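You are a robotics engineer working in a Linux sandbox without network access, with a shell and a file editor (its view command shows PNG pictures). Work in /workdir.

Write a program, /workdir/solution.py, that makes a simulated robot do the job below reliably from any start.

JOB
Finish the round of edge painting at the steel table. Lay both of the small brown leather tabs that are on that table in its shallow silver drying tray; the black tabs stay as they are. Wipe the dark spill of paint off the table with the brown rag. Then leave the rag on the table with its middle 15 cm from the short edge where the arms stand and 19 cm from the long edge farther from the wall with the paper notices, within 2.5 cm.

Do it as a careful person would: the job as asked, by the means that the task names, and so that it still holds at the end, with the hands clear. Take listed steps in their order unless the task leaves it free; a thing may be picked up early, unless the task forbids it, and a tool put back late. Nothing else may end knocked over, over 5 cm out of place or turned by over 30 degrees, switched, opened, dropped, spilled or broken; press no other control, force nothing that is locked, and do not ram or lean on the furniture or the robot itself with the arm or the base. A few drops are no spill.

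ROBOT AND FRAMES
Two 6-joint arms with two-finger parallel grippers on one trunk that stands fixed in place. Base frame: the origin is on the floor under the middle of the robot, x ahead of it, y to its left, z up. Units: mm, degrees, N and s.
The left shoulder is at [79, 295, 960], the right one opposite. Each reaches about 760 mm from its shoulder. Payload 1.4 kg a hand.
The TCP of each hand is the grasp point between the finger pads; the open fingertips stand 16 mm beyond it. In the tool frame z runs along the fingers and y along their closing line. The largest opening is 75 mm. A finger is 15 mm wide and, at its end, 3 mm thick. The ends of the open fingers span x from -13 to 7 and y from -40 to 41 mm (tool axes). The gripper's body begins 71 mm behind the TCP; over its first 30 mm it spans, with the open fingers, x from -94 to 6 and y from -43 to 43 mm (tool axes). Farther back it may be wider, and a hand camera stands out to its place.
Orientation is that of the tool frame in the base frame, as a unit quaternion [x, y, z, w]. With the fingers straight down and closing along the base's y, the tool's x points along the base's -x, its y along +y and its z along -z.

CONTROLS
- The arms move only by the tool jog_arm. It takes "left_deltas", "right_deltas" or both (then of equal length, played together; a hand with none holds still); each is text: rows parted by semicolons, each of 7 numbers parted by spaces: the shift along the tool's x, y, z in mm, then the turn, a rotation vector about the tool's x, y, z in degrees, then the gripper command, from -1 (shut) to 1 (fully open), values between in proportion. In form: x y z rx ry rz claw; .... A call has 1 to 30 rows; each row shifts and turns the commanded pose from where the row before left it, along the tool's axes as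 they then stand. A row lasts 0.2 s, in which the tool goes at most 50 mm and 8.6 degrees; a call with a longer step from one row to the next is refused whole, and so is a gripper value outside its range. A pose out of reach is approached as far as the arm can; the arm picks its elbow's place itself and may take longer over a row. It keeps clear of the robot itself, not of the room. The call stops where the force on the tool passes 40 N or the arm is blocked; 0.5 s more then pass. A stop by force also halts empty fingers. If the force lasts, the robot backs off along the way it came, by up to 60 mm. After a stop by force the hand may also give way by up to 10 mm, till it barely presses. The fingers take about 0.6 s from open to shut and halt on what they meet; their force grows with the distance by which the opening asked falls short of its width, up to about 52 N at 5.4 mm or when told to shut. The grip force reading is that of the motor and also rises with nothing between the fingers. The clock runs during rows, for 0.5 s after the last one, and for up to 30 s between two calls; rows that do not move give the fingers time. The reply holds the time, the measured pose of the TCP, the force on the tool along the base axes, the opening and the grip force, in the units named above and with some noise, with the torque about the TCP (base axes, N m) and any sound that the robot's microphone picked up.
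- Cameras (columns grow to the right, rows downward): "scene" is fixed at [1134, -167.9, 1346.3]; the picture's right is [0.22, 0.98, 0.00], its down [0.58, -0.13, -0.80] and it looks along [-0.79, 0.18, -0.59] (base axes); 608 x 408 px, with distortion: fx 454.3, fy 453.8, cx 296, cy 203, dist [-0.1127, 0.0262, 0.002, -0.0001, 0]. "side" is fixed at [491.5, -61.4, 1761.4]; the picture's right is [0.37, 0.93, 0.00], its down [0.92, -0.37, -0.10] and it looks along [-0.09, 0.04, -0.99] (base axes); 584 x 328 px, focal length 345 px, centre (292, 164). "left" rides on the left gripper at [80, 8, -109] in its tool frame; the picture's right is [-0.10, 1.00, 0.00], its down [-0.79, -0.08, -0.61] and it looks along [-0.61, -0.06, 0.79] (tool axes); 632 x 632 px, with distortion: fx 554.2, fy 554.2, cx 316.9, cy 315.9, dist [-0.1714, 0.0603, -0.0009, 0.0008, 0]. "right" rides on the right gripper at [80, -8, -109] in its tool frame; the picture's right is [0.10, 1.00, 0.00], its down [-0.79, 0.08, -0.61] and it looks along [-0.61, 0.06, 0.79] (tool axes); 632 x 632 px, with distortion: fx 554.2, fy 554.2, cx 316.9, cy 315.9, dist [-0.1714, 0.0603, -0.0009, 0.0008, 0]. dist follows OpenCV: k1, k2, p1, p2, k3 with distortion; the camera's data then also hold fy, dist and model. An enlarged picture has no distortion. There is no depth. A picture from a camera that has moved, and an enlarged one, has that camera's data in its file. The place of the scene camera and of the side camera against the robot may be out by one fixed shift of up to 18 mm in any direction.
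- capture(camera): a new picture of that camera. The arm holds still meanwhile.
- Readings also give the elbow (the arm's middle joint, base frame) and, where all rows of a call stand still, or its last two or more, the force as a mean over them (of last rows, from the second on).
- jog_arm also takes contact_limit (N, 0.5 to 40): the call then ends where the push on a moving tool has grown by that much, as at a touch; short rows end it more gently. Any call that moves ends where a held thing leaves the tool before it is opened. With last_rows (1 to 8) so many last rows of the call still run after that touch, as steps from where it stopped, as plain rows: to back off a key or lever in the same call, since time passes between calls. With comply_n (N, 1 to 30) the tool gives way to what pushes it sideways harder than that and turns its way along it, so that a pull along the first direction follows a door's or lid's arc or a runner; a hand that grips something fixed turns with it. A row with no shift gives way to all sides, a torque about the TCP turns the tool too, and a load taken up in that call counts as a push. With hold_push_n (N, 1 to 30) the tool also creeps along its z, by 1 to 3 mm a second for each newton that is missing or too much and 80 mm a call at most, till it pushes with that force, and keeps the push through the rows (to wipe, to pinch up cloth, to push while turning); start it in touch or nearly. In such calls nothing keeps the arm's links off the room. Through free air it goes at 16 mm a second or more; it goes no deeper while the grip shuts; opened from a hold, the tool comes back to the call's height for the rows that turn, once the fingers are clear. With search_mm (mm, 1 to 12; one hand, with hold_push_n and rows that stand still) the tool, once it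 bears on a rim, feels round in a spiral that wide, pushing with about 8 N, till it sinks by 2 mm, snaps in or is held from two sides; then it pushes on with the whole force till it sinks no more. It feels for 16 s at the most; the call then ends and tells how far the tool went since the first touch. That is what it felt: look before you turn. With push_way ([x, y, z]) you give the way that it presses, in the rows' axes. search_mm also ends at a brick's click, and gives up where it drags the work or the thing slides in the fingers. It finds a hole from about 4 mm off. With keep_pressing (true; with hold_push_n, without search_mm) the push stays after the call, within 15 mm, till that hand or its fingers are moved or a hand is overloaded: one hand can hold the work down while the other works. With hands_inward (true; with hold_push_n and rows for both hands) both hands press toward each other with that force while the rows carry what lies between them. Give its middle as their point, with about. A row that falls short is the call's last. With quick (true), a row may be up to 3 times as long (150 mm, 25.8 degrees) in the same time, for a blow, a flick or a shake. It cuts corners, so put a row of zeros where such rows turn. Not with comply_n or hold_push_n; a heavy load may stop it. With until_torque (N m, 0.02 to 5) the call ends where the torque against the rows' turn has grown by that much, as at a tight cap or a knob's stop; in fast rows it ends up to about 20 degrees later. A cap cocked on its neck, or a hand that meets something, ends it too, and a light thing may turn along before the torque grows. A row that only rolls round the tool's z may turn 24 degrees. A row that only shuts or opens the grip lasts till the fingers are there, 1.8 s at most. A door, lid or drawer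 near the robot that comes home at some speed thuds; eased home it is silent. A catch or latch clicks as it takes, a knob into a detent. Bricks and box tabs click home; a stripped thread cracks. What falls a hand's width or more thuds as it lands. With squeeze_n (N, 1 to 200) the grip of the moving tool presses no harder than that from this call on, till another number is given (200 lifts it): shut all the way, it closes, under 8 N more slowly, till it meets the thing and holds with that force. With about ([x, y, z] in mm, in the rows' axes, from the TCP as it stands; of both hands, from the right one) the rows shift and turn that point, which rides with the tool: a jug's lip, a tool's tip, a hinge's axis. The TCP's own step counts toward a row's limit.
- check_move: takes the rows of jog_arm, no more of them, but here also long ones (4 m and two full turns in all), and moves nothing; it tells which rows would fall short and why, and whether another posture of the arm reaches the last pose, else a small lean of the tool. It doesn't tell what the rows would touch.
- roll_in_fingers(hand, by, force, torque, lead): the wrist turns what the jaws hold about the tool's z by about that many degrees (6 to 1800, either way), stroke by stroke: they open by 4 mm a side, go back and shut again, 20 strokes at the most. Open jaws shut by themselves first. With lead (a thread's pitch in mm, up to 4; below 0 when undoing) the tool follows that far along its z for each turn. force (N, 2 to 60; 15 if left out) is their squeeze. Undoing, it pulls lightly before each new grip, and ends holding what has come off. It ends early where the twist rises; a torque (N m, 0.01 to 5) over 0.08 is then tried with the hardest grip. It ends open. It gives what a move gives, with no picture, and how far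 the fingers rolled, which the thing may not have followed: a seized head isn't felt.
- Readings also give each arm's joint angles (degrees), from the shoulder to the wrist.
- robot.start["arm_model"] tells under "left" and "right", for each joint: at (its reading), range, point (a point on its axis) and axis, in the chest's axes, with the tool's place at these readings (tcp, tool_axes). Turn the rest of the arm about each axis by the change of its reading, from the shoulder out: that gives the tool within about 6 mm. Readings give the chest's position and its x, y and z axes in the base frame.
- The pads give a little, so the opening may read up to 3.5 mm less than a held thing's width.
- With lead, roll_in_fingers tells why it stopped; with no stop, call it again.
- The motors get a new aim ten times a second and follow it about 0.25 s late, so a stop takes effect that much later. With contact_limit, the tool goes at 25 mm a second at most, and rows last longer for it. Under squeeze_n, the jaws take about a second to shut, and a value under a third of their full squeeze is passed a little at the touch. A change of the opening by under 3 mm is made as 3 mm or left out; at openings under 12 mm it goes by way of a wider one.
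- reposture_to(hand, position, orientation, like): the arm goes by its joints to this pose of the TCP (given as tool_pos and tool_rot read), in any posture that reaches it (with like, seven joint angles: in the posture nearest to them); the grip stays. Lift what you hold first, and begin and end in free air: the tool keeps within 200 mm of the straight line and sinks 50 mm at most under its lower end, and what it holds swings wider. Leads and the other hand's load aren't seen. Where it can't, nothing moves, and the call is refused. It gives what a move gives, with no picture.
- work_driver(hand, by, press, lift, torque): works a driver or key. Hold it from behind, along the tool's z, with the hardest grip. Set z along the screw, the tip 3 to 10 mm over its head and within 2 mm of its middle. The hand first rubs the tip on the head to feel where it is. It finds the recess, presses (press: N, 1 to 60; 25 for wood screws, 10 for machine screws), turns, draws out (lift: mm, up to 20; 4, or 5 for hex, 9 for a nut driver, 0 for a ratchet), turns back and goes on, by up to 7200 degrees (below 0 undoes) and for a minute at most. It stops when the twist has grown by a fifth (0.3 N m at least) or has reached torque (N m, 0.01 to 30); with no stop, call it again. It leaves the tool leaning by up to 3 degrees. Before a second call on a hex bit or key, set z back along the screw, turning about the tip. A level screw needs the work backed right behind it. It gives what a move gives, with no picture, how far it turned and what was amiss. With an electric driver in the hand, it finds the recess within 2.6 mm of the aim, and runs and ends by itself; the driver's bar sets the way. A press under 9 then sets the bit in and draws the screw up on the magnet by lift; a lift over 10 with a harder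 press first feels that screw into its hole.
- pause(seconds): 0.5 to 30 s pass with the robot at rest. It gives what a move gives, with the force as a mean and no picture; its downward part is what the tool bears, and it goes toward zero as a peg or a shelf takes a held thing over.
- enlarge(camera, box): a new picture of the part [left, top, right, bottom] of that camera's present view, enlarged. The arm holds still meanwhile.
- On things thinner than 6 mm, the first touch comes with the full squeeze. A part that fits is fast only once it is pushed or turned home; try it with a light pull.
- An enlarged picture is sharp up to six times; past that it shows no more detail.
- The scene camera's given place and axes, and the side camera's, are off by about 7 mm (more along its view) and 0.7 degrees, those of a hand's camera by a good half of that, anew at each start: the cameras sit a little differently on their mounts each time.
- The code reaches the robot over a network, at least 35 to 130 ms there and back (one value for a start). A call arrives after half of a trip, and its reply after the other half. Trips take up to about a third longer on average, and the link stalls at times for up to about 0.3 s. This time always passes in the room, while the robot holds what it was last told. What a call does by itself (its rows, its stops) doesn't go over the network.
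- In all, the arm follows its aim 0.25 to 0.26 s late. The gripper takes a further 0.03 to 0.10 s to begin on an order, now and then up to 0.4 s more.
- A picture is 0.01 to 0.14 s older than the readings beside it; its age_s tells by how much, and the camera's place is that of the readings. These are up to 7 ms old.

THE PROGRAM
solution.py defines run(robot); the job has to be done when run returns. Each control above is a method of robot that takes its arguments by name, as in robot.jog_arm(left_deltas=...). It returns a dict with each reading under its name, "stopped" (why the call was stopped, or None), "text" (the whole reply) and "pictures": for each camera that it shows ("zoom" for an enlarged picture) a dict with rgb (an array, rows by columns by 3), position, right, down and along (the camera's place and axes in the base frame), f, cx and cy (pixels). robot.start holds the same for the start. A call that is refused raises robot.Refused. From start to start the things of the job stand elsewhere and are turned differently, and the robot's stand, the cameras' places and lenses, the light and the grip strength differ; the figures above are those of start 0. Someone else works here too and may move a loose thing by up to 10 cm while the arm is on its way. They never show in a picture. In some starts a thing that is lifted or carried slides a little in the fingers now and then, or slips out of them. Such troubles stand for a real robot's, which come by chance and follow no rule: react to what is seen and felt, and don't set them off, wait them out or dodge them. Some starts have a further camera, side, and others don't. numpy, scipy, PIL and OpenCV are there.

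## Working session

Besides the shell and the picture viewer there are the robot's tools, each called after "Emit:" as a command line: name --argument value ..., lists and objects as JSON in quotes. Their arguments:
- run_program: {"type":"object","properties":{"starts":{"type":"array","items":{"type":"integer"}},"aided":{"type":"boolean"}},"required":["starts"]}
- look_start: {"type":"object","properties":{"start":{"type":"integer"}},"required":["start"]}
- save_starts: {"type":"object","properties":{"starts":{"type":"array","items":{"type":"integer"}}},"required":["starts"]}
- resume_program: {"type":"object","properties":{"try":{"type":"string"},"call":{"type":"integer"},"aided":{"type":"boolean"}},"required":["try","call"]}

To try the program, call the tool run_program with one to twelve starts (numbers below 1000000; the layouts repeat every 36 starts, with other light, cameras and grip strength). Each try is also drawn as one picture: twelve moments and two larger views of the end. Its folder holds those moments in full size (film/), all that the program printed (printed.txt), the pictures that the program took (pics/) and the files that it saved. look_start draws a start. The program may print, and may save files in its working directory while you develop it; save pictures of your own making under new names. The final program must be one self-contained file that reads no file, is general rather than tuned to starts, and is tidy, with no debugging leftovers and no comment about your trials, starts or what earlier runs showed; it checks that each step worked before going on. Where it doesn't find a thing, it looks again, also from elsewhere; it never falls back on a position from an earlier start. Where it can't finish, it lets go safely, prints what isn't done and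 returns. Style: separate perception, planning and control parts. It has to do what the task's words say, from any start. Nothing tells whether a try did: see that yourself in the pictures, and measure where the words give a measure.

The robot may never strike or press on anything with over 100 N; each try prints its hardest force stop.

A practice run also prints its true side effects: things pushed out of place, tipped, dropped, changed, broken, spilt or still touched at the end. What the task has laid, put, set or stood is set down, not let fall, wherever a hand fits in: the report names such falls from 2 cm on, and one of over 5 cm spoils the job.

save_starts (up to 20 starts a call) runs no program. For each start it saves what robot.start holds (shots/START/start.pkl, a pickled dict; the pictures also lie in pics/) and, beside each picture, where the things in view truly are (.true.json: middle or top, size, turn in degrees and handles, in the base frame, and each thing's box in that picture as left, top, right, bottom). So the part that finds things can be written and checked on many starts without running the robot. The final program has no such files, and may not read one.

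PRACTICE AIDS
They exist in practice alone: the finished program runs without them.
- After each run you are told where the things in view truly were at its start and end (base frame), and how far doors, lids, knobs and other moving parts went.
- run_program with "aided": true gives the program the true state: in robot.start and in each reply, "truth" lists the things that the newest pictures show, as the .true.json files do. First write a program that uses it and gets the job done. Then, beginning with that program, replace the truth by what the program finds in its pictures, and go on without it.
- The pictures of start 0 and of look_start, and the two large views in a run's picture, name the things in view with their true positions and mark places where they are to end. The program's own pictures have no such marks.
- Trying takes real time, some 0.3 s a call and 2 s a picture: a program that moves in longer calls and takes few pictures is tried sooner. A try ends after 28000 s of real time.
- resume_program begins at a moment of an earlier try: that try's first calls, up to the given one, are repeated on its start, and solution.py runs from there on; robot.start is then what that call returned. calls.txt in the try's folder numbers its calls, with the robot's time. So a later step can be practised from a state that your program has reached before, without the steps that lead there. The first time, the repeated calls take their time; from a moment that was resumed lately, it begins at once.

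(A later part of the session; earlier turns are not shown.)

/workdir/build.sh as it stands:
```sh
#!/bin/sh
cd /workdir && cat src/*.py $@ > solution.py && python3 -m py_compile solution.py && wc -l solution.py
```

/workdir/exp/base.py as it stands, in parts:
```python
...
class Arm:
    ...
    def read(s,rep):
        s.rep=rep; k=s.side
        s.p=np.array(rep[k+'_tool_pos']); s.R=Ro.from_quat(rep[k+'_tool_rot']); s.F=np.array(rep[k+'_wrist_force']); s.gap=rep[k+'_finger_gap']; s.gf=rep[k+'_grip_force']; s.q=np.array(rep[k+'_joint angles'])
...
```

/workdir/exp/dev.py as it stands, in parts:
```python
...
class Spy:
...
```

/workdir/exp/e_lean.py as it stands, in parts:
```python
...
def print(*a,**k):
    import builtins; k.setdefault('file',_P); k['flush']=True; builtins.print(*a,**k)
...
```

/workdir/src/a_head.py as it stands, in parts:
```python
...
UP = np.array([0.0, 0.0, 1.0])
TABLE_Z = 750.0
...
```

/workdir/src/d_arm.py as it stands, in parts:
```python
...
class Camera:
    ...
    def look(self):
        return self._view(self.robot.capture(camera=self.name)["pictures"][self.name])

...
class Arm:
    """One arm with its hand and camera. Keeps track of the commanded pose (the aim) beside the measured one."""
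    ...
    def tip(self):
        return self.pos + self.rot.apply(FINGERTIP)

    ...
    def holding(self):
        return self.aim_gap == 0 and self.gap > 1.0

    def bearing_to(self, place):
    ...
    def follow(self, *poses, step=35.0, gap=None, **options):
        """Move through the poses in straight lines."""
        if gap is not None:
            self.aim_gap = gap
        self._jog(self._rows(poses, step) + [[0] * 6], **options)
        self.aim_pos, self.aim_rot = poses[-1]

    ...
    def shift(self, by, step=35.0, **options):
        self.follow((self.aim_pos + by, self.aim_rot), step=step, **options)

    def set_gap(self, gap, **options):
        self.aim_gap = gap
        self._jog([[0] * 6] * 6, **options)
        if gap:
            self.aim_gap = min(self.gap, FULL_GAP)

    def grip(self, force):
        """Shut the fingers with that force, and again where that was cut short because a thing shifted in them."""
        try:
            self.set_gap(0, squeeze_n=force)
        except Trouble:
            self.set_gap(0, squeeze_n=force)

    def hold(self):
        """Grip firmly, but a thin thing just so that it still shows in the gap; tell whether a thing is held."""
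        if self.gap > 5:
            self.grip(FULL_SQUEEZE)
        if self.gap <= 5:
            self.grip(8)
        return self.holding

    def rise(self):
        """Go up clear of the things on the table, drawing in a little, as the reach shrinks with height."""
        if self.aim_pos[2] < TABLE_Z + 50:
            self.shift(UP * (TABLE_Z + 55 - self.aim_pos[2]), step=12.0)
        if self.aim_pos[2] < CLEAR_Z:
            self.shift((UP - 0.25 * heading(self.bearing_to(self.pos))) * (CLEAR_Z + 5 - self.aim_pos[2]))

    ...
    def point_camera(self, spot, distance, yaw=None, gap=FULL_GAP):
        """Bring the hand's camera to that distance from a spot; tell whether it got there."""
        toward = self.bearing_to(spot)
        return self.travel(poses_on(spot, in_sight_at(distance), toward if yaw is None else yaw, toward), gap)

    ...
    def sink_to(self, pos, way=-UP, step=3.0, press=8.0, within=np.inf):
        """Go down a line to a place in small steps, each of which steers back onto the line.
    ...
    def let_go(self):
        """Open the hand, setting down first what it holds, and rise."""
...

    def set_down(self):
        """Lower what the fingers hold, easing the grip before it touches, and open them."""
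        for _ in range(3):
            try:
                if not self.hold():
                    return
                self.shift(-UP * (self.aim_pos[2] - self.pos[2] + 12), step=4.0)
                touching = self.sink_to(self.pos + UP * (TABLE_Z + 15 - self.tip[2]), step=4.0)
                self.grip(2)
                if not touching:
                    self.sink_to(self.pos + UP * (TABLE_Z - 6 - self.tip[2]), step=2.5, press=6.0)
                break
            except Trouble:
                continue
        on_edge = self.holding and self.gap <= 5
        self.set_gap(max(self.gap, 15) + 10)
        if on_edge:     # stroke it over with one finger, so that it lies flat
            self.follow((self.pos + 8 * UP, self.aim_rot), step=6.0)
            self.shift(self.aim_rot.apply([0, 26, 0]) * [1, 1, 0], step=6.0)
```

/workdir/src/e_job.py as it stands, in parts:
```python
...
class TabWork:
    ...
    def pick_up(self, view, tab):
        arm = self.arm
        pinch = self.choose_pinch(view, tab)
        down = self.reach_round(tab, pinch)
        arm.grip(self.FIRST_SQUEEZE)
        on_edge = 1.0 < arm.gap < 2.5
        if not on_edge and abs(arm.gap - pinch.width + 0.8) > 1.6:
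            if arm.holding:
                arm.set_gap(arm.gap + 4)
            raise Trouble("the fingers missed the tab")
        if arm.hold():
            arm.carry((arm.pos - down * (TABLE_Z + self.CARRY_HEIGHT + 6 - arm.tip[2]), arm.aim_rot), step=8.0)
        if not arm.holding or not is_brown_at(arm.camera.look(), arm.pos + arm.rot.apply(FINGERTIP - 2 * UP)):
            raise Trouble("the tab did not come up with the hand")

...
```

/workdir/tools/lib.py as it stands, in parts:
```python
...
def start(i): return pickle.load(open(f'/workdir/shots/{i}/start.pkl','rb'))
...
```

View /workdir/view/s397.png

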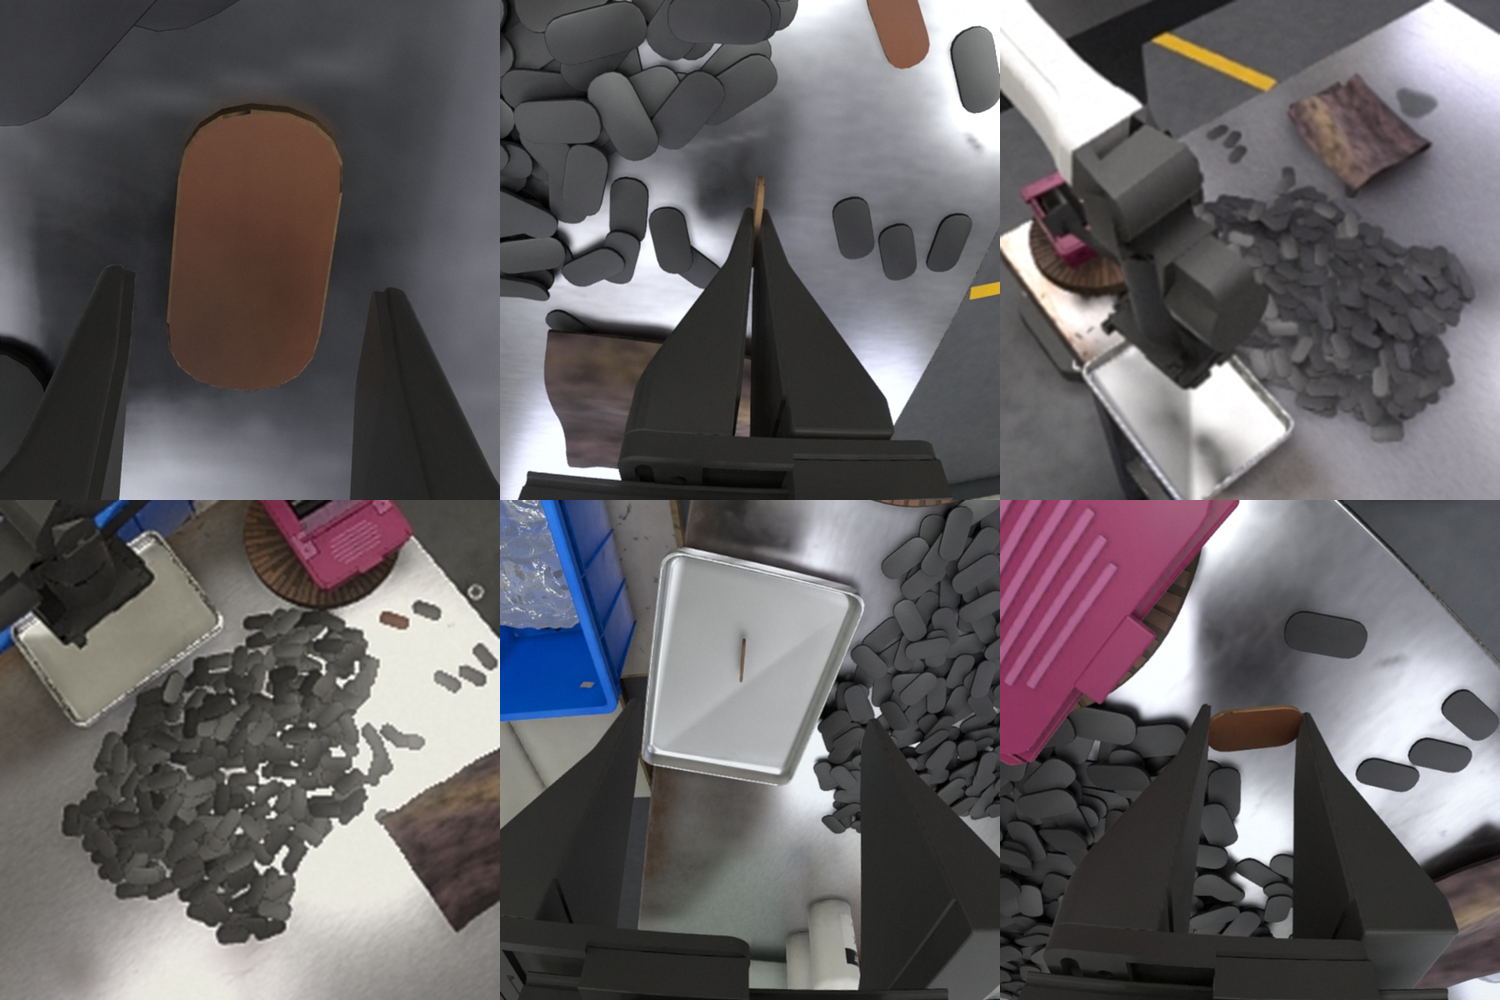

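```bash
cd /workdir && cat > solution.py <<'EOF'
def run(robot):
    print("START", robot.start["text"][:900])
    def show(tag, r):
        print(tag, r["t"], r["right_finger_gap"], r["right_grip_force"], r["right_tool_pos"], r["stopped"], [l for l in r["text"].split("\n") if "sound" in l or "thud" in l])
    show("cap", robot.capture(camera="right"))
    show("cap", robot.capture(camera="scene"))
    show("cap", robot.capture(camera="side"))
    show("grip8", robot.jog_arm(right_deltas="; ".join(["0 0 0 0 0 0 -1"]*6), squeeze_n=8))
    show("cap", robot.capture(camera="right"))
EOF
```

```text
(no output)
```

Emit:
resume_program --try "runs/037_start397" --call 69

```text
start 397: the program crashed; ended at 65 s after 1 calls; force stops 0; side effects: brown tab is still touched; picture: runs/038_start397/film.png
truly, at the start (base frame, mm): leather tab middle [373.0, -80.0, 751.0], turned -57.0 degrees; drying tray middle [600.0, -245.0, 758.0], turned 0.0 degrees; leather tab middle [422.0, -15.0, 751.0], turned -90.0 degrees; wiping rag middle [436.0, 143.0, 760.0], its own corners [[357.0, 187.0, 759.0], [362.0, 91.0, 762.0], [510.0, 70.0, 757.0], [502.0, 163.0, 760.0]], 39% lying open; steel table top [930.0, 80.0, 750.0], turned -90.0 degrees; pink paint box flap middle [364.0, -152.0, 807.0], turned to -0.0 degrees (shut 0.0, open 115.0); edge paint box middle [360.0, -194.0, 788.0], turned -95.0 degrees; pink box roller middle [358.0, -224.0, 794.0], turned to 0.0 degrees (shut 0.0, open 360.0); round bamboo stand middle [374.0, -199.0, 759.0], turned -90.0 degrees; leather tab middle [425.0, -118.0, 755.0], turned -63.0 degrees; leather tab middle [419.0, -96.0, 754.0], turned -45.0 degrees; leather tab middle [444.0, -136.0, 755.0], turned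 -35.0 degrees; leather tab middle [443.0, -99.0, 759.0], turned -43.0 degrees; leather tab middle [439.0, -123.0, 752.0], turned 10.0 degrees; leather tab middle [460.0, -144.0, 761.0], turned 11.0 degrees; leather tab middle [434.0, -106.0, 752.0], turned 20.0 degrees
truly, at the end (base frame, mm): leather tab middle [373.0, -80.0, 751.0], turned -57.0 degrees; drying tray middle [600.0, -245.0, 758.0], turned 0.0 degrees; leather tab middle [558.0, -251.0, 795.0], turned -172.0 degrees; wiping rag middle [436.0, 143.0, 760.0], its own corners [[357.0, 187.0, 759.0], [362.0, 91.0, 762.0], [510.0, 70.0, 757.0], [502.0, 163.0, 760.0]], 39% lying open; steel table top [930.0, 80.0, 750.0], turned -90.0 degrees; leather tab middle [592.0, -163.0, 760.0], turned 22.0 degrees; leather tab middle [560.0, -157.0, 754.0], turned 63.0 degrees; leather tab middle [591.0, -157.0, 764.0], turned 36.0 degrees; leather tab middle [593.0, -158.0, 759.0], turned -10.0 degrees; leather tab middle [570.0, -156.0, 752.0], turned 8.0 degrees; leather tab middle [599.0, -161.0, 756.0], turned 21.0 degrees; leather tab middle [539.0, -155.0, 751.0], turned -28.0 degrees; leather tab middle [615.0, -165.0, 761.0], turned -21.0 degrees; leather tab middle [611.0, -162.0, 752.0], turned -7.0 degrees; leather tab middle [623.0, -155.0, 758.0], turned -54.0 degrees; leather tab middle [549.0, -139.0, 751.0], turned -33.0 degrees
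truly, parts that move: pink paint box flap turns from 0 (shut) to 115 (open) degrees: -0 at the start, -0 to -0 on the way, -0 at the end; pink box roller turns from 0 (shut) to 360 (open) degrees: 0 at the start, 0 to 0 on the way, 0 at the end
START t: 64.4
left_tool_pos: [249.4, 420.3, 966.9]
left_tool_rot: [-0.001, 1.0, 0.003, -0.002]
left_wrist_force: [0.1, 0.6, -0.5]
left_wrist_torque: [0.04, 0.0, 0.04]
left_finger_gap: 74.9
left_grip_force: 0.1
left_joint angles: [-27.1, -1.9, 0.0, 109.5, 72.5, 90.3, -27.0]
left_elbow: [69.9, 304.8, 1224.1]
right_tool_pos: [559.0, -250.5, 811.2]
right_tool_rot: [-0.052, 0.997, -0.004, 0.062]
right_wrist_force: [-7.2, -0.7, -0.6]
right_wrist_torque: [-0.07, -0.02, -0.05]
right_finger_gap: 1.4
right_grip_force: 13.7
right_joint angles: [6.0, 67.1, 0.0, 38.4, 67.4, 90.8, 0.0]
right_elbow: [322.2, -272.8, 1063.0]
right joints allow a turn about the tool's z of: [120.0, -120.0]
chest position: [-0.1, -0.1, 960.1]
chest axes: [[1.0, 0.0, 0.0], [0.0, 1.0, 0.0], [0.0, 0.0, 1.0]]
Traceback (most recent call last):
  File "solution.py", line 5, in run
    show("cap", robot.capture(camera="right"))
    ~~~~^^^^^^^^^^^^^^^^^^^^^^^^^^^^^^^^^^^^^^
  File "solution.py", line 4, in show
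    print(tag, r["t"], r["right_finger_gap"], r["right_grip_force"], r["right_tool_pos"], r["stopped"], [l for l in r["text"].split("\n") if "sound" in l or "thud" in l])
               ~^^^^^
KeyError: 't'
```

```bash
cd /workdir && cat > solution.py <<'EOF'
def run(robot):
    def show(tag, r):
        print(tag, r.get("t"), r.get("right_finger_gap"), r.get("right_grip_force"), r.get("right_tool_pos"), r["stopped"], [l for l in r["text"].split("\n") if "sound" in l or "thud" in l], [t["middle"] for t in r.get("truth", []) if t["name"] == "leather tab" and t["middle"][1] < -220])
    show("cap", robot.capture(camera="right"))
    show("pause", robot.pause(seconds=1))
    show("cap", robot.capture(camera="right"))
    r = robot.jog_arm(right_deltas="; ".join(["0 0 0 0 0 0 -1"]*6), squeeze_n=8)
    show("grip8", r)
    print(r["text"][:200])
    show("cap", robot.capture(camera="right"))
EOF
```

```text
(no output)
```

Emit:
resume_program --try "runs/037_start397" --call 69 --aided true

```text
start 397: the program crashed; ended at 65 s after 1 calls; force stops 0; side effects: brown tab is still touched; picture: runs/039_start397/film.png
truly, at the start (base frame, mm): leather tab middle [373.0, -80.0, 751.0], turned -57.0 degrees; drying tray middle [600.0, -245.0, 758.0], turned 0.0 degrees; leather tab middle [422.0, -15.0, 751.0], turned -90.0 degrees; wiping rag middle [436.0, 143.0, 760.0], its own corners [[357.0, 187.0, 759.0], [362.0, 91.0, 762.0], [510.0, 70.0, 757.0], [502.0, 163.0, 760.0]], 39% lying open; steel table top [930.0, 80.0, 750.0], turned -90.0 degrees; pink paint box flap middle [364.0, -152.0, 807.0], turned to -0.0 degrees (shut 0.0, open 115.0); edge paint box middle [360.0, -194.0, 788.0], turned -95.0 degrees; pink box roller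 middle [358.0, -224.0, 794.0], turned to 0.0 degrees (shut 0.0, open 360.0); round bamboo stand middle [374.0, -199.0, 759.0], turned -90.0 degrees; leather tab middle [425.0, -118.0, 755.0], turned -63.0 degrees; leather tab middle [419.0, -96.0, 754.0], turned -45.0 degrees; leather tab middle [444.0, -136.0, 755.0], turned -35.0 degrees; leather tab middle [443.0, -99.0, 759.0], turned -43.0 degrees; leather tab middle [439.0, -123.0, 752.0], turned 10.0 degrees; leather tab middle [460.0, -144.0, 761.0], turned 11.0 degrees; leather tab middle [434.0, -106.0, 752.0], turned 20.0 degrees
truly, at the end (base frame, mm): leather tab middle [373.0, -80.0, 751.0], turned -57.0 degrees; drying tray middle [600.0, -245.0, 758.0], turned 0.0 degrees; leather tab middle [558.0, -251.0, 798.0], turned -172.0 degrees; wiping rag middle [436.0, 143.0, 760.0], its own corners [[357.0, 187.0, 759.0], [362.0, 91.0, 762.0], [510.0, 70.0, 757.0], [502.0, 163.0, 760.0]], 39% lying open; steel table top [930.0, 80.0, 750.0], turned -90.0 degrees; leather tab middle [592.0, -163.0, 760.0], turned 22.0 degrees; leather tab middle [560.0, -157.0, 754.0], turned 63.0 degrees; leather tab middle [591.0, -157.0, 764.0], turned 36.0 degrees; leather tab middle [593.0, -158.0, 759.0], turned -10.0 degrees; leather tab middle [570.0, -156.0, 752.0], turned 8.0 degrees; leather tab middle [599.0, -161.0, 756.0], turned 21.0 degrees; leather tab middle [539.0, -155.0, 751.0], turned -28.0 degrees; leather tab middle [615.0, -165.0, 761.0], turned -21.0 degrees; leather tab middle [611.0, -162.0, 752.0], turned -7.0 degrees; leather tab middle [623.0, -155.0, 758.0], turned -54.0 degrees; leather tab middle [549.0, -139.0, 751.0], turned -33.0 degrees
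truly, parts that move: pink paint box flap turns from 0 (shut) to 115 (open) degrees: -0 at the start, -0 to -0 on the way, -0 at the end; pink box roller turns from 0 (shut) to 360 (open) degrees: 0 at the start, 0 to 0 on the way, 0 at the end
Traceback (most recent call last):
  File "solution.py", line 4, in run
    show("cap", robot.capture(camera="right"))
    ~~~~^^^^^^^^^^^^^^^^^^^^^^^^^^^^^^^^^^^^^^
  File "solution.py", line 3, in show
    print(tag, r.get("t"), r.get("right_finger_gap"), r.get("right_grip_force"), r.get("right_tool_pos"), r["stopped"], [l for l in r["text"].split("\n") if "sound" in l or "thud" in l], [t["middle"] for t in r.get("truth", []) if t["name"] == "leather tab" and t["middle"][1] < -220])
                                                                                                                                                                                                                                                                      ~^^^^^^^^^^
KeyError: 'middle'
```

```bash
cd /workdir && cat > solution.py <<'EOF'
def run(robot):
    def show(tag, r):
        tabs = [t.get("middle") or t.get("top") for t in r.get("truth", []) if t["name"] == "leather tab"]
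        print(tag, r.get("t"), r.get("right_finger_gap"), r.get("right_grip_force"), r.get("right_tool_pos"), r["stopped"], [l for l in r["text"].split("\n") if "sound" in l or "thud" in l], [t for t in tabs if t and t[1] < -220])
    show("cap", robot.capture(camera="right"))
    show("pause", robot.pause(seconds=1))
    show("cap", robot.capture(camera="right"))
    r = robot.jog_arm(right_deltas="; ".join(["0 0 0 0 0 0 -1"]*6), squeeze_n=8)
    show("grip8", r)
    print(r["text"][:200])
    show("cap", robot.capture(camera="right"))
EOF
```

```text
(no output)
```

Emit:
resume_program --try "runs/037_start397" --call 69 --aided true

```text
start 397: the program ran to its end; ended at 68 s after 5 calls; force stops 0; side effects: brown tab is still touched; picture: runs/040_start397/film.png
truly, at the start (base frame, mm): leather tab middle [373.0, -80.0, 751.0], turned -57.0 degrees; drying tray middle [600.0, -245.0, 758.0], turned 0.0 degrees; leather tab middle [422.0, -15.0, 751.0], turned -90.0 degrees; wiping rag middle [436.0, 143.0, 760.0], its own corners [[357.0, 187.0, 759.0], [362.0, 91.0, 762.0], [510.0, 70.0, 757.0], [502.0, 163.0, 760.0]], 39% lying open; steel table top [930.0, 80.0, 750.0], turned -90.0 degrees; pink paint box flap middle [364.0, -152.0, 807.0], turned to -0.0 degrees (shut 0.0, open 115.0); edge paint box middle [360.0, -194.0, 788.0], turned -95.0 degrees; pink box roller middle [358.0, -224.0, 794.0], turned to 0.0 degrees (shut 0.0, open 360.0); round bamboo stand middle [374.0, -199.0, 759.0], turned -90.0 degrees; leather tab middle [425.0, -118.0, 755.0], turned -63.0 degrees; leather tab middle [419.0, -96.0, 754.0], turned -45.0 degrees; leather tab middle [444.0, -136.0, 755.0], turned -35.0 degrees; leather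 tab middle [443.0, -99.0, 759.0], turned -43.0 degrees; leather tab middle [439.0, -123.0, 752.0], turned 10.0 degrees; leather tab middle [460.0, -144.0, 761.0], turned 11.0 degrees; leather tab middle [434.0, -106.0, 752.0], turned 20.0 degrees
truly, at the end (base frame, mm): leather tab middle [373.0, -80.0, 751.0], turned -57.0 degrees; drying tray middle [600.0, -245.0, 758.0], turned 0.0 degrees; leather tab middle [558.0, -250.0, 794.0], turned -172.0 degrees; wiping rag middle [436.0, 143.0, 760.0], its own corners [[357.0, 187.0, 759.0], [362.0, 91.0, 762.0], [510.0, 70.0, 757.0], [502.0, 163.0, 760.0]], 39% lying open; steel table top [930.0, 80.0, 750.0], turned -90.0 degrees; leather tab middle [592.0, -163.0, 760.0], turned 22.0 degrees; leather tab middle [560.0, -157.0, 754.0], turned 63.0 degrees; leather tab middle [591.0, -157.0, 764.0], turned 36.0 degrees; leather tab middle [593.0, -158.0, 759.0], turned -10.0 degrees; leather tab middle [570.0, -156.0, 752.0], turned 8.0 degrees; leather tab middle [599.0, -161.0, 756.0], turned 21.0 degrees; leather tab middle [539.0, -155.0, 751.0], turned -28.0 degrees; leather tab middle [615.0, -165.0, 761.0], turned -21.0 degrees; leather tab middle [611.0, -162.0, 752.0], turned -7.0 degrees; leather tab middle [549.0, -139.0, 751.0], turned -33.0 degrees; leather tab middle [623.0, -155.0, 758.0], turned -54.0 degrees
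truly, parts that move: pink paint box flap turns from 0 (shut) to 115 (open) degrees: -0 at the start, -0 to -0 on the way, -0 at the end; pink box roller turns from 0 (shut) to 360 (open) degrees: 0 at the start, 0 to 0 on the way, 0 at the end
cap None None None None None [] []
pause 66.1 1.4 14.0 [559.0, -250.5, 811.2] None [] []
cap None None None None None [] []
grip8 68.0 1.0 53.7 [558.7, -249.9, 810.5] None [] []
t: 68.0
left_tool_pos: [249.4, 420.4, 966.9]
left_tool_rot: [-0.001, 1.0, 0.003, -0.002]
left_wrist_force: [0.5, -1.4, -0.2]
left_mean force: [0.25, -0.27, -0.28]
left_wrist_torque: [0.0, -0.01, 0.05]
cap None None None None None [] []
```

```bash
cd /workdir && grep -h -E "set_gap .* right .* gap (-?[0-4]\.[0-9]) " runs/*/trace.txt | sed -E 's/.* gap (-?[0-9.]+) .*/\1/' | sort -n | uniq -c; echo left; grep -h -E "set_gap .* left .* gap " runs/*/trace.txt | sed -E 's/.* gap (-?[0-9.]+) .*/\1/' | sort -n | uniq -c | head -40; grep -l -E "set_gap .* right .* gap (-?[0-4]\.[0-9]) " runs/*/trace.txt | tr '\n' ' '
```

```text
     62 0.0
      1 0.4
      5 0.6
      2 0.9
      1 1.3
      3 1.6
      9 1.7
     12 1.8
      6 1.9
left
     65 0.0
      6 0.7
      2 1.2
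      1 1.6
      7 1.8
      7 1.9
      2 10.0
      2 10.4
      2 10.6
      2 10.7
      3 10.8
     16 10.9
      6 11.0
     14 11.1
     17 11.2
     13 11.3
     15 11.4
     26 11.5
      7 11.6
      3 11.7
     18 11.8
      6 11.9
      4 12.0
      4 12.2
      2 12.7
      1 13.9
     10 14.0
      3 14.1
      2 14.2
     27 14.3
     20 14.4
     12 14.5
      4 14.6
      6 14.7
     15 14.8
     14 14.9
     19 15.0
    147 15.1
     16 15.2
      4 15.3
runs/017_start12/trace.txt runs/017_start7/trace.txt runs/019_start7/trace.txt runs/023_start1/trace.txt runs/023_start5/trace.txt runs/023_start7/trace.txt runs/024_start2/trace.txt runs/027_start0/trace.txt runs/027_start1/trace.txt runs/027_start10/trace.txt runs/027_start5/trace.txt runs/027_start7/trace.txt runs/030_start10/trace.txt runs/030_start5/trace.txt runs/031_start19/trace.txt runs/031_start21/trace.txt runs/032_start0/trace.txt runs/032_start12/trace.txt runs/032_start14/trace.txt runs/032_start15/trace.txt runs/032_start2/trace.txt runs/032_start3/trace.txt runs/032_start4/trace.txt runs/032_start9/trace.txt runs/033_start12/trace.txt runs/035_start12/trace.txt runs/036_start27/trace.txt runs/036_start28/trace.txt runs/036_start31/trace.txt runs/036_start32/trace.txt 
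```

```bash
cd /workdir && grep -H -E "set_gap .* right .* gap (0\.[1-9]|1\.[0-3]) " runs/*/trace.txt | cut -c1-170; echo; for f in runs/036_start27 runs/036_start28 runs/036_start31 runs/036_start32 runs/031_start19 runs/031_start21; do echo == $f; grep -E "set_gap .* right|STOP|pick_up|carry_over|TROUBLE" $f/trace.txt | cut -c1-150 | awk '{print}' | head -40 | sed -E 's/lag \[[^]]*\]//; s/None right//' ; done | head -130
```

```text
runs/023_start5/trace.txt:[ 50   48.0] set_gap None right tip [411.3   0.9 760.4] lag [ 0.  -0.1  0.1] gap 1.3 lean 1
runs/027_start5/trace.txt:[145  161.5] set_gap None right tip [466.8 -86.5 756.5] lag [ 6.6  6.1 15.8] gap 0.6 lean 7
runs/027_start5/trace.txt:[146  163.3] set_gap None right tip [466.8 -86.5 756.5] lag [ 6.6  6.1 15.8] gap 0.6 lean 7
runs/027_start5/trace.txt:[155  171.1] set_gap None right tip [ 576.5 -246.7  795.8] lag [ 3.3 -1.6  5.8] gap 0.6 lean 7
runs/027_start5/trace.txt:[211  226.3] set_gap None right tip [456.5 -84.6 756.9] lag [ 7.5  0.5 13.9] gap 0.6 lean 8
runs/027_start5/trace.txt:[212  228.1] set_gap None right tip [456.5 -84.6 756.9] lag [ 7.5  0.5 13.9] gap 0.6 lean 8
runs/027_start5/trace.txt:[214  232.0] set_gap None right tip [451.7 -92.7 787.3] lag [-3.3 -2.  -8. ] gap 0.4 lean 9
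runs/032_start9/trace.txt:[ 60   56.7] set_gap None right tip [365.7 -36.5 749.8] lag [ 3.3  3.7 11.2] gap 0.9 lean 12
runs/032_start9/trace.txt:[ 61   58.5] set_gap None right tip [365.7 -36.5 749.8] lag [ 3.3  3.7 11.2] gap 0.9 lean 12

== runs/036_start27
[ 36   28.8] set_gap  tip [422.8 -65.5 804.9]  gap 21.8 lean 1
[ 61   54.0] set_gap  tip [423.8 -67.4 750.2]  gap 14.8 lean 1
[ 62   55.7] set_gap  tip [424.2 -67.7 750.1]  gap 14.1 lean 1
[ 64   58.1] pick_up tip [420.8 -69.8 784.7]  gap 14.1 lean 1
[ 72   62.8] carry_over tip [ 558.4 -292.5  791.8]  gap 14.1 lean 13
[ 74   65.1] set_gap  tip [ 558.5 -292.5  791.8]  gap 14.1 lean 13
[ 82   74.9] set_gap  tip [ 559.6 -290.9  762.4]  gap 1.9 lean 12
[ 88   81.6] set_gap  tip [ 561.7 -291.3  756.9]  gap 24.8 lean 13
[141  114.6] set_gap  tip [ 392.4 -135.   801.6]  gap 20.7 lean 5
[164  137.4] set_gap  tip [ 392.6 -140.   750. ]  gap 15.2 lean 6
[165  139.1] set_gap  tip [ 392.9 -140.   750. ]  gap 14.4 lean 6
[167  141.3] pick_up tip [ 389.7 -141.2  785.2]  gap 14.4 lean 6
[181  146.7] carry_over tip [ 627.6 -292.9  793. ]  gap 14.4 lean 24
[184  149.5] set_gap  tip [ 627.7 -292.9  793. ]  gap 14.4 lean 24
[192  159.3] set_gap  tip [ 627.  -292.6  759.8]  gap 15.2 lean 25
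[198  166.5] set_gap  tip [ 629.  -292.8  753.2]  gap 25.2 lean 25
== runs/036_start28
[ 38   28.9] set_gap  tip [428.1 -19.  807. ]  gap 21.5 lean 1
[ 62   53.4] set_gap  tip [423.5 -16.5 750.2]  gap 15.2 lean 1
[ 63   55.2] set_gap  tip [423.2 -16.9 750.2]  gap 14.4 lean 1
[ 65   57.5] pick_up tip [420.1 -20.8 784.2]  gap 14.4 lean 2
[ 73   62.3] carry_over tip [ 558.4 -240.8  794.8]  gap 14.4 lean 12
[ 75   64.6] set_gap  tip [ 558.5 -240.8  794.8]  gap 14.4 lean 12
[ 84   75.5] set_gap  tip [ 557.1 -239.4  758.5]  gap 15.2 lean 12
[ 90   82.2] set_gap  tip [ 558.6 -239.9  752.3]  gap 25.2 lean 13
[121  102.5] set_gap  tip [393.9 -89.5 803. ]  gap 20.0 lean 11
[146  127.3] set_gap  tip [395.1 -91.6 751.9]  gap 15.2 lean 13
[147  129.1] set_gap  tip [395.4 -91.5 751.8]  gap 14.1 lean 13
[149  131.2] pick_up tip [392.9 -94.7 785.9]  gap 14.1 lean 13
[163  136.3] carry_over tip [ 615.7 -236.3  792.2]  gap 14.1 lean 24
[165  138.5] set_gap  tip [ 615.8 -236.4  792.2]  gap 14.1 lean 24
[173  148.4] set_gap  tip [ 615.7 -235.9  763.6]  gap 14.8 lean 25
[176  151.9]    STOP stopped in row 2 (right hand): the held thing left the tool; the comma [608.8, -236.1, 769.2] []
[176  151.9] sink_to TROUBLE the right arm was stopped in row 2 (right hand): the held thing left the tool; the commanded pose is now the measured one
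[177  153.7] set_gap  tip [ 615.4 -235.4  754.6]  gap 0.0 lean 25
== runs/036_start31
[ 37   29.7] set_gap  tip [427.8 -23.2 805.5]  gap 22.2 lean 1
[ 62   55.7] set_gap  tip [427.5 -24.3 749.9]  gap 1.8 lean 0
[ 63   57.4] set_gap  tip [427.5 -24.3 749.9]  gap 1.8 lean 0
[ 65   59.8] pick_up tip [424.7 -28.1 784.5]  gap 1.8 lean 1
[ 73   64.6] carry_over tip [ 556.9 -243.3  791.9]  gap 1.8 lean 12
[ 76   67.3] set_gap  tip [ 557.1 -242.8  792. ]  gap 1.8 lean 13
[ 84   77.2] set_gap  tip [ 559.7 -243.   765.2]  gap 1.8 lean 13
[ 94   88.4] set_gap  tip [ 561.9 -245.   750.8]  gap 24.8 lean 14
[136  113.5] set_gap  tip [393.3 -93.5 803.5]  gap 21.0 lean 11
[161  138.6] set_gap  tip [394.8 -98.9 752.4]  gap 15.0 lean 11
[162  140.3] set_gap  tip [394.5 -99.  752.4]  gap 14.2 lean 11
[164  142.6] pick_up tip [ 392.  -100.5  786.6]  gap 14.2 lean 13
[178  147.8] carry_over tip [ 620.8 -239.   795.1]  gap 14.2 lean 25
[181  150.5] set_gap  tip [ 619.5 -238.9  793.6]  gap 14.2 lean 25
[190  161.3] set_gap  tip [ 616.5 -238.7  761. ]  gap 15.0 lean 25
[199  171.7] set_gap  tip [ 620.1 -238.8  748.7]  gap 25.2 lean 27
== runs/036_start32
[ 37   31.8] set_gap  tip [427.4 -17.6 808.3]  gap 22.1 lean 1
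[ 62   58.3] set_gap  tip [423.9 -14.3 753.2]  gap 15.2 lean 0
[ 63   60.1] set_gap  tip [423.6 -14.1 753.2]  gap 14.4 lean 0
[ 65   62.4] pick_up tip [420.3 -17.1 784.2]  gap 14.4 lean 1
[ 72   67.5] carry_over tip [ 557.1 -243.3  793.7]  gap 14.4 lean 7
[ 74   69.9] set_gap  tip [ 557.  -243.3  793.5]  gap 14.4 lean 6
[ 82   80.0] set_gap  tip [ 557.5 -243.6  761.6]  gap 15.2 lean 6
[ 89   88.3] set_gap  tip [ 560.2 -242.9  752.7]  gap 25.3 lean 7
[144  123.6] set_gap  tip [383.1 -91.8 804.9]  gap 19.8 lean 17
[172  152.0] set_gap  tip [395.1 -89.6 755.9]  gap 14.7 lean 12
[173  153.8] set_gap  tip [394.9 -90.  756. ]  gap 13.9 lean 13
[175  155.8] pick_up tip [392.4 -93.2 787.7]  gap 13.9 lean 13
[187  159.3]    STOP stopped in row 6 (right hand): the held thing left the tool; the comma [410.7, -86.3, 802.3] []
[188  161.1] set_gap  tip [411.8 -87.2 786.4]  gap 0.0 lean 6
[188  161.1] carry_over tip [411.8 -87.2 786.4]  gap 0.0 lean 6
[189  162.9] set_gap  tip [411.8 -87.2 786.4]  gap 0.0 lean 6
[209  180.2] set_gap  tip [390.3 -78.9 805.5]  gap 22.9 lean 19
[232  204.8] set_gap  tip [414.6 -76.  756.4]  gap 15.2 lean 20
[233  206.7] set_gap  tip [415.5 -76.  756.2]  gap 14.4 lean 20
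[235  208.7] pick_up tip [403.8 -80.5 786.4]  gap 14.4 lean 19
[249  214.6] carry_over tip [ 615.3 -240.4  794.7]  gap 14.4 lean 25
[252  217.5] set_gap  tip [ 615.4 -241.   795.1]  gap 14.4 lean 25
[261  228.9] set_gap  tip [ 615.8 -240.9  759.8]  gap 15.2 lean 25
[265  233.9] set_gap  tip [ 616.3 -240.6  756.4]  gap 25.3 lean 25
== runs/031_start19
[ 39   33.1] set_gap  tip [442.3 -76.2 803.5]  gap 37.0 lean 5
[ 63   58.6] set_gap  tip [439.8 -74.5 749.2]  gap 30.2 lean 6
[ 64   60.5] set_gap  tip [439.7 -74.2 749.2]  gap 29.4 lean 6
[ 66   62.9] pick_up tip [435.6 -76.9 784.4]  gap 29.4 lean 7
[ 77   67.1] carry_over tip [ 617.5 -248.7  788.3]  gap 29.4 lean 18
[ 80   70.3] set_gap  tip [ 618.2 -248.8  789.1]  gap 29.4 lean 18
[ 86   78.3] set_gap  tip [ 620.9 -248.8  765.3]  gap 30.2 lean 18
[ 92   85.2] set_gap  tip [ 623.4 -247.9  760.8]  gap 40.3 lean 19
[137  112.5] set_gap  tip [471.9  -1.8 801.2]  gap 21.1 lean 6
[161  138.5] set_gap  tip [467.5  -0.9 753.8]  gap 1.7 lean 6
[162  140.3] set_gap  tip [467.5  -0.9 753.8]  gap 1.7 lean 6
[164  142.5] pick_up tip [463.9  -4.  782.9]  gap 1.7 lean 6
[184  149.2] carry_over tip [ 687.9 -250.4  794.2]  gap 1.7 lean 37
[187  152.5] set_gap  tip [ 688.1 -250.6  794.3]  gap 1.7 lean 37
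[197  165.3] set_gap  tip [ 693.7 -250.5  768.2]  gap 1.7 lean 39
[198  167.7] set_gap  tip [ 694.3 -249.6  769.7]  gap 24.9 lean 39
== runs/031_start21
[ 37   33.7] set_gap  tip [422.2 -70.2 805.8]  gap 22.4 lean 1
[ 62   60.2] set_gap  tip [419.2 -69.9 749.4]  gap 14.8 lean 2
[ 63   62.0] set_gap  tip [419.  -70.3 749.4]  gap 14.2 lean 2
[ 65   64.5] pick_up tip [415.8 -71.9 784.8]  gap 14.2 lean 1
[ 73   69.7] carry_over tip [ 559.6 -292.   790.5]  gap 14.2 lean 12
[ 75   72.4] set_gap  tip [ 559.7 -292.   790.5]  gap 14.2 lean 12
[ 82   81.5] set_gap  tip [ 563.8 -291.3  763.6]  gap 14.9 lean 12
[ 91   91.6] set_gap  tip [ 564.7 -291.8  752. ]  gap 25.0 lean 12
[144  125.4] set_gap  tip [ 389.4 -137.2  803.2]  gap 20.6 lean 6
[170  152.0] set_gap  tip [ 392.1 -143.1  749.9]  gap 1.7 lean 6
[171  153.8] set_gap  tip [ 392.1 -143.1  749.9]  gap 1.7 lean 6
[173  156.1] pick_up tip [ 388.8 -144.7  786.4]  gap 1.8 lean 7
[187  162.3] carry_over tip [ 634.  -289.6  799. ]  gap 1.8 lean 25
[189  164.9] set_gap  tip [ 632.2 -289.7  796.6]  gap 1.8 lean 25
[198  176.0] set_gap  tip [ 629.3 -289.6  762.5]  gap 1.8 lean 24
[206  185.1] set_gap  tip [ 631.8 -290.2  751.9]  gap 24.8 lean 25
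```

```bash
cd /workdir && cat > solution.py <<'EOF'
def run(robot):
    r = robot.start
    print(r["t"], r["right_finger_gap"], r["right_grip_force"], r["right_tool_pos"], r["stopped"])
    robot.capture(camera="right")
EOF
```

```text
(no output)
```

Emit:
resume_program --try "runs/037_start397" --call 73

```text
start 397: the program ran to its end; ended at 69 s after 1 calls; force stops 0; side effects: brown tab is still touched; picture: runs/041_start397/film.png
truly, at the start (base frame, mm): leather tab middle [373.0, -80.0, 751.0], turned -57.0 degrees; drying tray middle [600.0, -245.0, 758.0], turned 0.0 degrees; leather tab middle [422.0, -15.0, 751.0], turned -90.0 degrees; wiping rag middle [436.0, 143.0, 760.0], its own corners [[357.0, 187.0, 759.0], [362.0, 91.0, 762.0], [510.0, 70.0, 757.0], [502.0, 163.0, 760.0]], 39% lying open; steel table top [930.0, 80.0, 750.0], turned -90.0 degrees; pink paint box flap middle [364.0, -152.0, 807.0], turned to -0.0 degrees (shut 0.0, open 115.0); edge paint box middle [360.0, -194.0, 788.0], turned -95.0 degrees; pink box roller middle [358.0, -224.0, 794.0], turned to 0.0 degrees (shut 0.0, open 360.0); round bamboo stand middle [374.0, -199.0, 759.0], turned -90.0 degrees; leather tab middle [425.0, -118.0, 755.0], turned -63.0 degrees; leather tab middle [419.0, -96.0, 754.0], turned -45.0 degrees; leather tab middle [444.0, -136.0, 755.0], turned -35.0 degrees; leather tab middle [443.0, -99.0, 759.0], turned -43.0 degrees; leather tab middle [439.0, -123.0, 752.0], turned 10.0 degrees; leather tab middle [460.0, -144.0, 761.0], turned 11.0 degrees; leather tab middle [434.0, -106.0, 752.0], turned 20.0 degrees
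truly, at the end (base frame, mm): leather tab middle [373.0, -80.0, 751.0], turned -57.0 degrees; drying tray middle [600.0, -245.0, 758.0], turned 0.0 degrees; leather tab middle [541.0, -252.0, 832.0], turned -172.0 degrees; wiping rag middle [436.0, 143.0, 760.0], its own corners [[357.0, 187.0, 759.0], [362.0, 91.0, 762.0], [510.0, 70.0, 757.0], [502.0, 163.0, 760.0]], 39% lying open; steel table top [930.0, 80.0, 750.0], turned -90.0 degrees; leather tab middle [560.0, -157.0, 754.0], turned 63.0 degrees; leather tab middle [592.0, -163.0, 760.0], turned 22.0 degrees; leather tab middle [591.0, -157.0, 764.0], turned 36.0 degrees; leather tab middle [539.0, -155.0, 751.0], turned -28.0 degrees; leather tab middle [570.0, -156.0, 752.0], turned 8.0 degrees; leather tab middle [593.0, -158.0, 759.0], turned -10.0 degrees; leather tab middle [599.0, -161.0, 756.0], turned 21.0 degrees; leather tab middle [484.0, -164.0, 753.0], turned -30.0 degrees; leather tab middle [615.0, -165.0, 761.0], turned -21.0 degrees; leather tab middle [522.0, -143.0, 754.0], turned 49.0 degrees; leather tab middle [611.0, -162.0, 752.0], turned -7.0 degrees
truly, parts that move: pink paint box flap turns from 0 (shut) to 115 (open) degrees: -0 at the start, -0 to -0 on the way, -0 at the end; pink box roller turns from 0 (shut) to 360 (open) degrees: 0 at the start, 0 to 0 on the way, 0 at the end
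68.7 1.0 54.1 [543.2, -251.9, 848.3] None
```

```bash
cd /workdir && python3 - <<'EOF'
p='src/d_arm.py'; s=open(p).read()
old=s[s.index('    def set_down(self):'):]
new='''    def set_down(self):
        """Lower what the fingers hold and open them. Fingers that seem empty open where they are, before any rise."""
        for attempt in range(3):
            try:
                if self.hold() if attempt else self.holding:
                    self.lower_held()
                break
            except Trouble:
                continue
        on_edge = self.holding and self.gap <= 5
        self.set_gap(max(self.gap, 15) + 10 if self.holding else 12)
        if on_edge:     # stroke it over with one finger, so that it lies flat
            self.follow((self.pos + 8 * UP, self.aim_rot), step=6.0)
            self.shift(self.aim_rot.apply([0, 26, 0]) * [1, 1, 0], step=6.0)

    def lower_held(self):
        """Go down till the held thing touches, easing the grip just before."""
        self.shift(-UP * (self.aim_pos[2] - self.pos[2] + 12), step=4.0)
        touching = self.sink_to(self.pos + UP * (TABLE_Z + 15 - self.tip[2]), step=4.0)
        self.grip(2)
        if not touching:
            self.sink_to(self.pos + UP * (TABLE_Z - 6 - self.tip[2]), step=2.5, press=6.0)


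'''
s=s.replace(old,new)
old='''        return self.aim_gap == 0 and self.gap > 1.0
'''
new='''        return self.aim_gap == 0 and self.gap > 0.2
'''
assert old in s; s=s.replace(old,new)
open(p,'w').write(s)
p='src/e_job.py'; s=open(p).read()
old='''        on_edge = 1.0 < arm.gap < 2.5
'''
new='''        on_edge = arm.holding and arm.gap < 2.5
'''
assert old in s; open(p,'w').write(s.replace(old,new))
EOF
tail -c 300 src/d_arm.py | cat -A | tail -5; head -3 src/e_job.py; sed -n 55,75p runs/032_start9/trace.txt | cut -c1-170; grep -n -B3 -A12 "gap 0.9" runs/032_start9/trace.txt | cut -c1-170 | head -50; grep -n -A6 "\[21[1-4] " runs/027_start5/trace.txt | cut -c1-170 | head -30
```

```text
        self.grip(2)$
        if not touching:$
            self.sink_to(self.pos + UP * (TABLE_Z - 6 - self.tip[2]), step=2.5, press=6.0)$
$
$
def look_around(arm, near, fixed_cameras=()):
    """Ever new views of the table: (view, where to search it, how far round there)."""
    for camera in fixed_cameras:
[125  123.8] let_go None right tip [ 498.9 -166.7  829.7] lag [-2.7 -0.9 -9.6] gap 0.0 lean 11
[129  125.8] travel True right tip [ 496.4 -208.7  910.9] lag [-0.6  0.7 -8.2] gap 74.5 lean 11
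[130  125.8] find_tray -> Flat([ 598.6 -199.2  766. ] yaw -3 tilt [0. 0.])
[130  125.8] tabs_in_tray [] box (array([ 366.5, -123. ,  750. ]), 13093)
[133  128.0] travel True right tip [ 458.5 -180.6  920.1] lag [-0.2 -2.1 -6.8] gap 74.5 lean 5
[137  129.7] travel True right tip [ 466.6 -160.   930.2] lag [ 0.8 -1.   3.3] gap 74.5 lean 7
[141  131.9] travel True right tip [ 503.6 -139.9  840.3] lag [-1.3 -2.7  4.6] gap 74.5 lean 6
[143  131.9] fit_tab -> Flat([ 504.2 -136.1  764.6] yaw 30 tilt [-44.2   1. ])
[145  134.9] travel True right tip [ 345.4 -136.9  959.4] lag [ 3.1  0.1 -2.6] gap 74.5 lean 0
[146  134.9] survey (array([ 366.5, -121.1,  750. ]), 12893)
[151  134.9] choose_pinch Pinch(yaw 0 spot [0. 0.] gap 22.0 m -3.0 lean 12)
[154  138.9] fit_tab -> Flat([ 504.1 -139.2  761.8] yaw 30 tilt [-44.2   1.6])
[155  141.5] set_gap None right tip [ 493.8 -123.5  809. ] lag [-0.1  2.5  2.7] gap 22.4 lean 20
[162  150.6] sink_to False right tip [ 496.5 -138.   770.7] lag [1.1 3.9 6.2] gap 22.4 lean 21
[164  150.6] fit_tab -> Flat([ 504.  -140.1  761.1] yaw 30 tilt [-44.2   1.6])
[164  150.6] is_over True [ 0.8  0.6 11.9] Pinch(yaw 0 spot [0. 0.] gap 22.0 m 0.0 lean 12)
[175  162.5] sink_to False right tip [ 496.8 -143.7  755.2] lag [1.5 3.1 6.5] gap 22.4 lean 21
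[175  162.5] reach_round tip [ 496.8 -143.7  755.2] lag [1.5 3.1 6.5] gap 22.4 lean 21
[176  164.8] set_gap None right tip [ 494.6 -144.9  752. ] lag [-0.6  1.9  3.3] gap 15.2 lean 20
[177  166.6] set_gap None right tip [ 494.6 -144.8  752. ] lag [-0.6  2.   3.3] gap 14.2 lean 20
[179  168.7] is_brown_at -> True
24-[ 46   39.9] is_over True [ 0.3 -0.7 10.9] Pinch(yaw 180 spot [-0. -0.] gap 22.0 m 3.0 lean -12)
25-[ 59   53.9] sink_to True right tip [366.8 -35.4 749.8] lag [ 4.4  4.8 11.2] gap 22.4 lean 12
26-[ 59   53.9] reach_round tip [366.8 -35.4 749.8] lag [ 4.4  4.8 11.2] gap 22.4 lean 12
27:[ 60   56.7] set_gap None right tip [365.7 -36.5 749.8] lag [ 3.3  3.7 11.2] gap 0.9 lean 12
28-[ 60   56.7] pick_up TROUBLE the fingers missed the tab
29:[ 61   58.5] set_gap None right tip [365.7 -36.5 749.8] lag [ 3.3  3.7 11.2] gap 0.9 lean 12
30:[ 63   61.6] let_go None right tip [352.1 -50.5 833.2] lag [-0.3 -1.7 -6.2] gap 0.9 lean 13
31-[ 67   65.5] travel True right tip [ 498.4 -207.9  923.2] lag [-0.1  0.5  4. ] gap 74.7 lean 12
32-[ 68   65.5] find_tray -> Flat([ 595.8 -196.   766. ] yaw -3 tilt [0. 0.])
33-[ 68   65.5] tabs_in_tray [] box (array([ 367.8, -121.2,  750. ]), 12756)
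34-[ 70   68.5] travel True right tip [340.9 -56.3 932.5] lag [ 1.9 -0.3  0.6] gap 74.7 lean 0
35-[ 73   70.4] travel True right tip [353.6 -35.5 843.1] lag [2.4 3.7 6.9] gap 74.7 lean 1
36-[ 75   70.4] fit_tab -> Flat([349.7 -38.  756. ] yaw -82 tilt [ 2.2 -3.9])
37-[ 77   73.1] travel True right tip [ 342.  -134.6  956.5] lag [-1.4  0.8 -5.5] gap 74.7 lean 1
38-[ 78   73.1] survey (array([ 366.5, -123. ,  750. ]), 13093)
39-[ 79   73.1] choose_pinch Pinch(yaw 180 spot [-0. -0.] gap 22.0 m 0.5 lean -18)
40-[ 82   76.5] fit_tab -> Flat([347.2 -43.1 754.2] yaw -82 tilt [ 2.1 -3.5])
41-[ 83   79.3] set_gap None right tip [352.4 -41.6 805.1] lag [0.7 1.3 2.5] gap 22.8 lean 17
42-[ 95   93.4] sink_to False right tip [347.9 -48.7 761.7] lag [-0.4  1.9  2.4] gap 22.8 lean 18
87:[211  226.3] set_gap None right tip [456.5 -84.6 756.9] lag [ 7.5  0.5 13.9] gap 0.6 lean 8
88:[212  228.1] set_gap None right tip [456.5 -84.6 756.9] lag [ 7.5  0.5 13.9] gap 0.6 lean 8
89:[213  230.2] pick_up TROUBLE the tab did not come up with the hand
90:[214  232.0] set_gap None right tip [451.7 -92.7 787.3] lag [-3.3 -2.  -8. ] gap 0.4 lean 9
91-[215  233.2] let_go None right tip [445.8 -97.2 834.8] lag [ 0.3 -1.5 -4.4] gap 0.4 lean 9
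92-[216  233.2] find_tray -> Flat([ 611. -243.  766.] yaw 0 tilt [0. 0.])
93-[217  233.2] tabs_in_tray [] box (array([ 372.7, -170. ,  750. ]), 12276)
94-[219  238.4] travel True right tip [ 425.  -112.1  923.6] lag [ 0.9 -4.1 -8.3] gap 75.0 lean 1
95-[222  240.2] travel True right tip [450.7 -93.5 839.9] lag [ 0.7 -5.6  3.6] gap 75.0 lean 0
96-[224  240.2] fit_tab -> Flat([448.3 -85.  760.7] yaw 61 tilt [14.6 -8. ])
```

```bash
cd /workdir && cat > exp/e_thin.py <<'EOF'


def run(robot):
    robot = Spy(robot)
    if "arm_model" not in robot.start:
        robot.start = {**robot.start, "arm_model": {"right": {"point": [[79, -295, 0]]}}}
    arm = Arm(robot, "right")
    arm.aim_gap = 0
    print("gap", arm.gap, "holding", arm.holding)
    arm.let_go()
    print("gap", arm.gap)
    arm.point_camera(np.array([565.0, -245, 766]), 310)
    arm.camera.look()
    print(open("trace.txt").read())
EOF
./build.sh exp/dev.py exp/e_thin.py
```

```text
1332 solution.py
```

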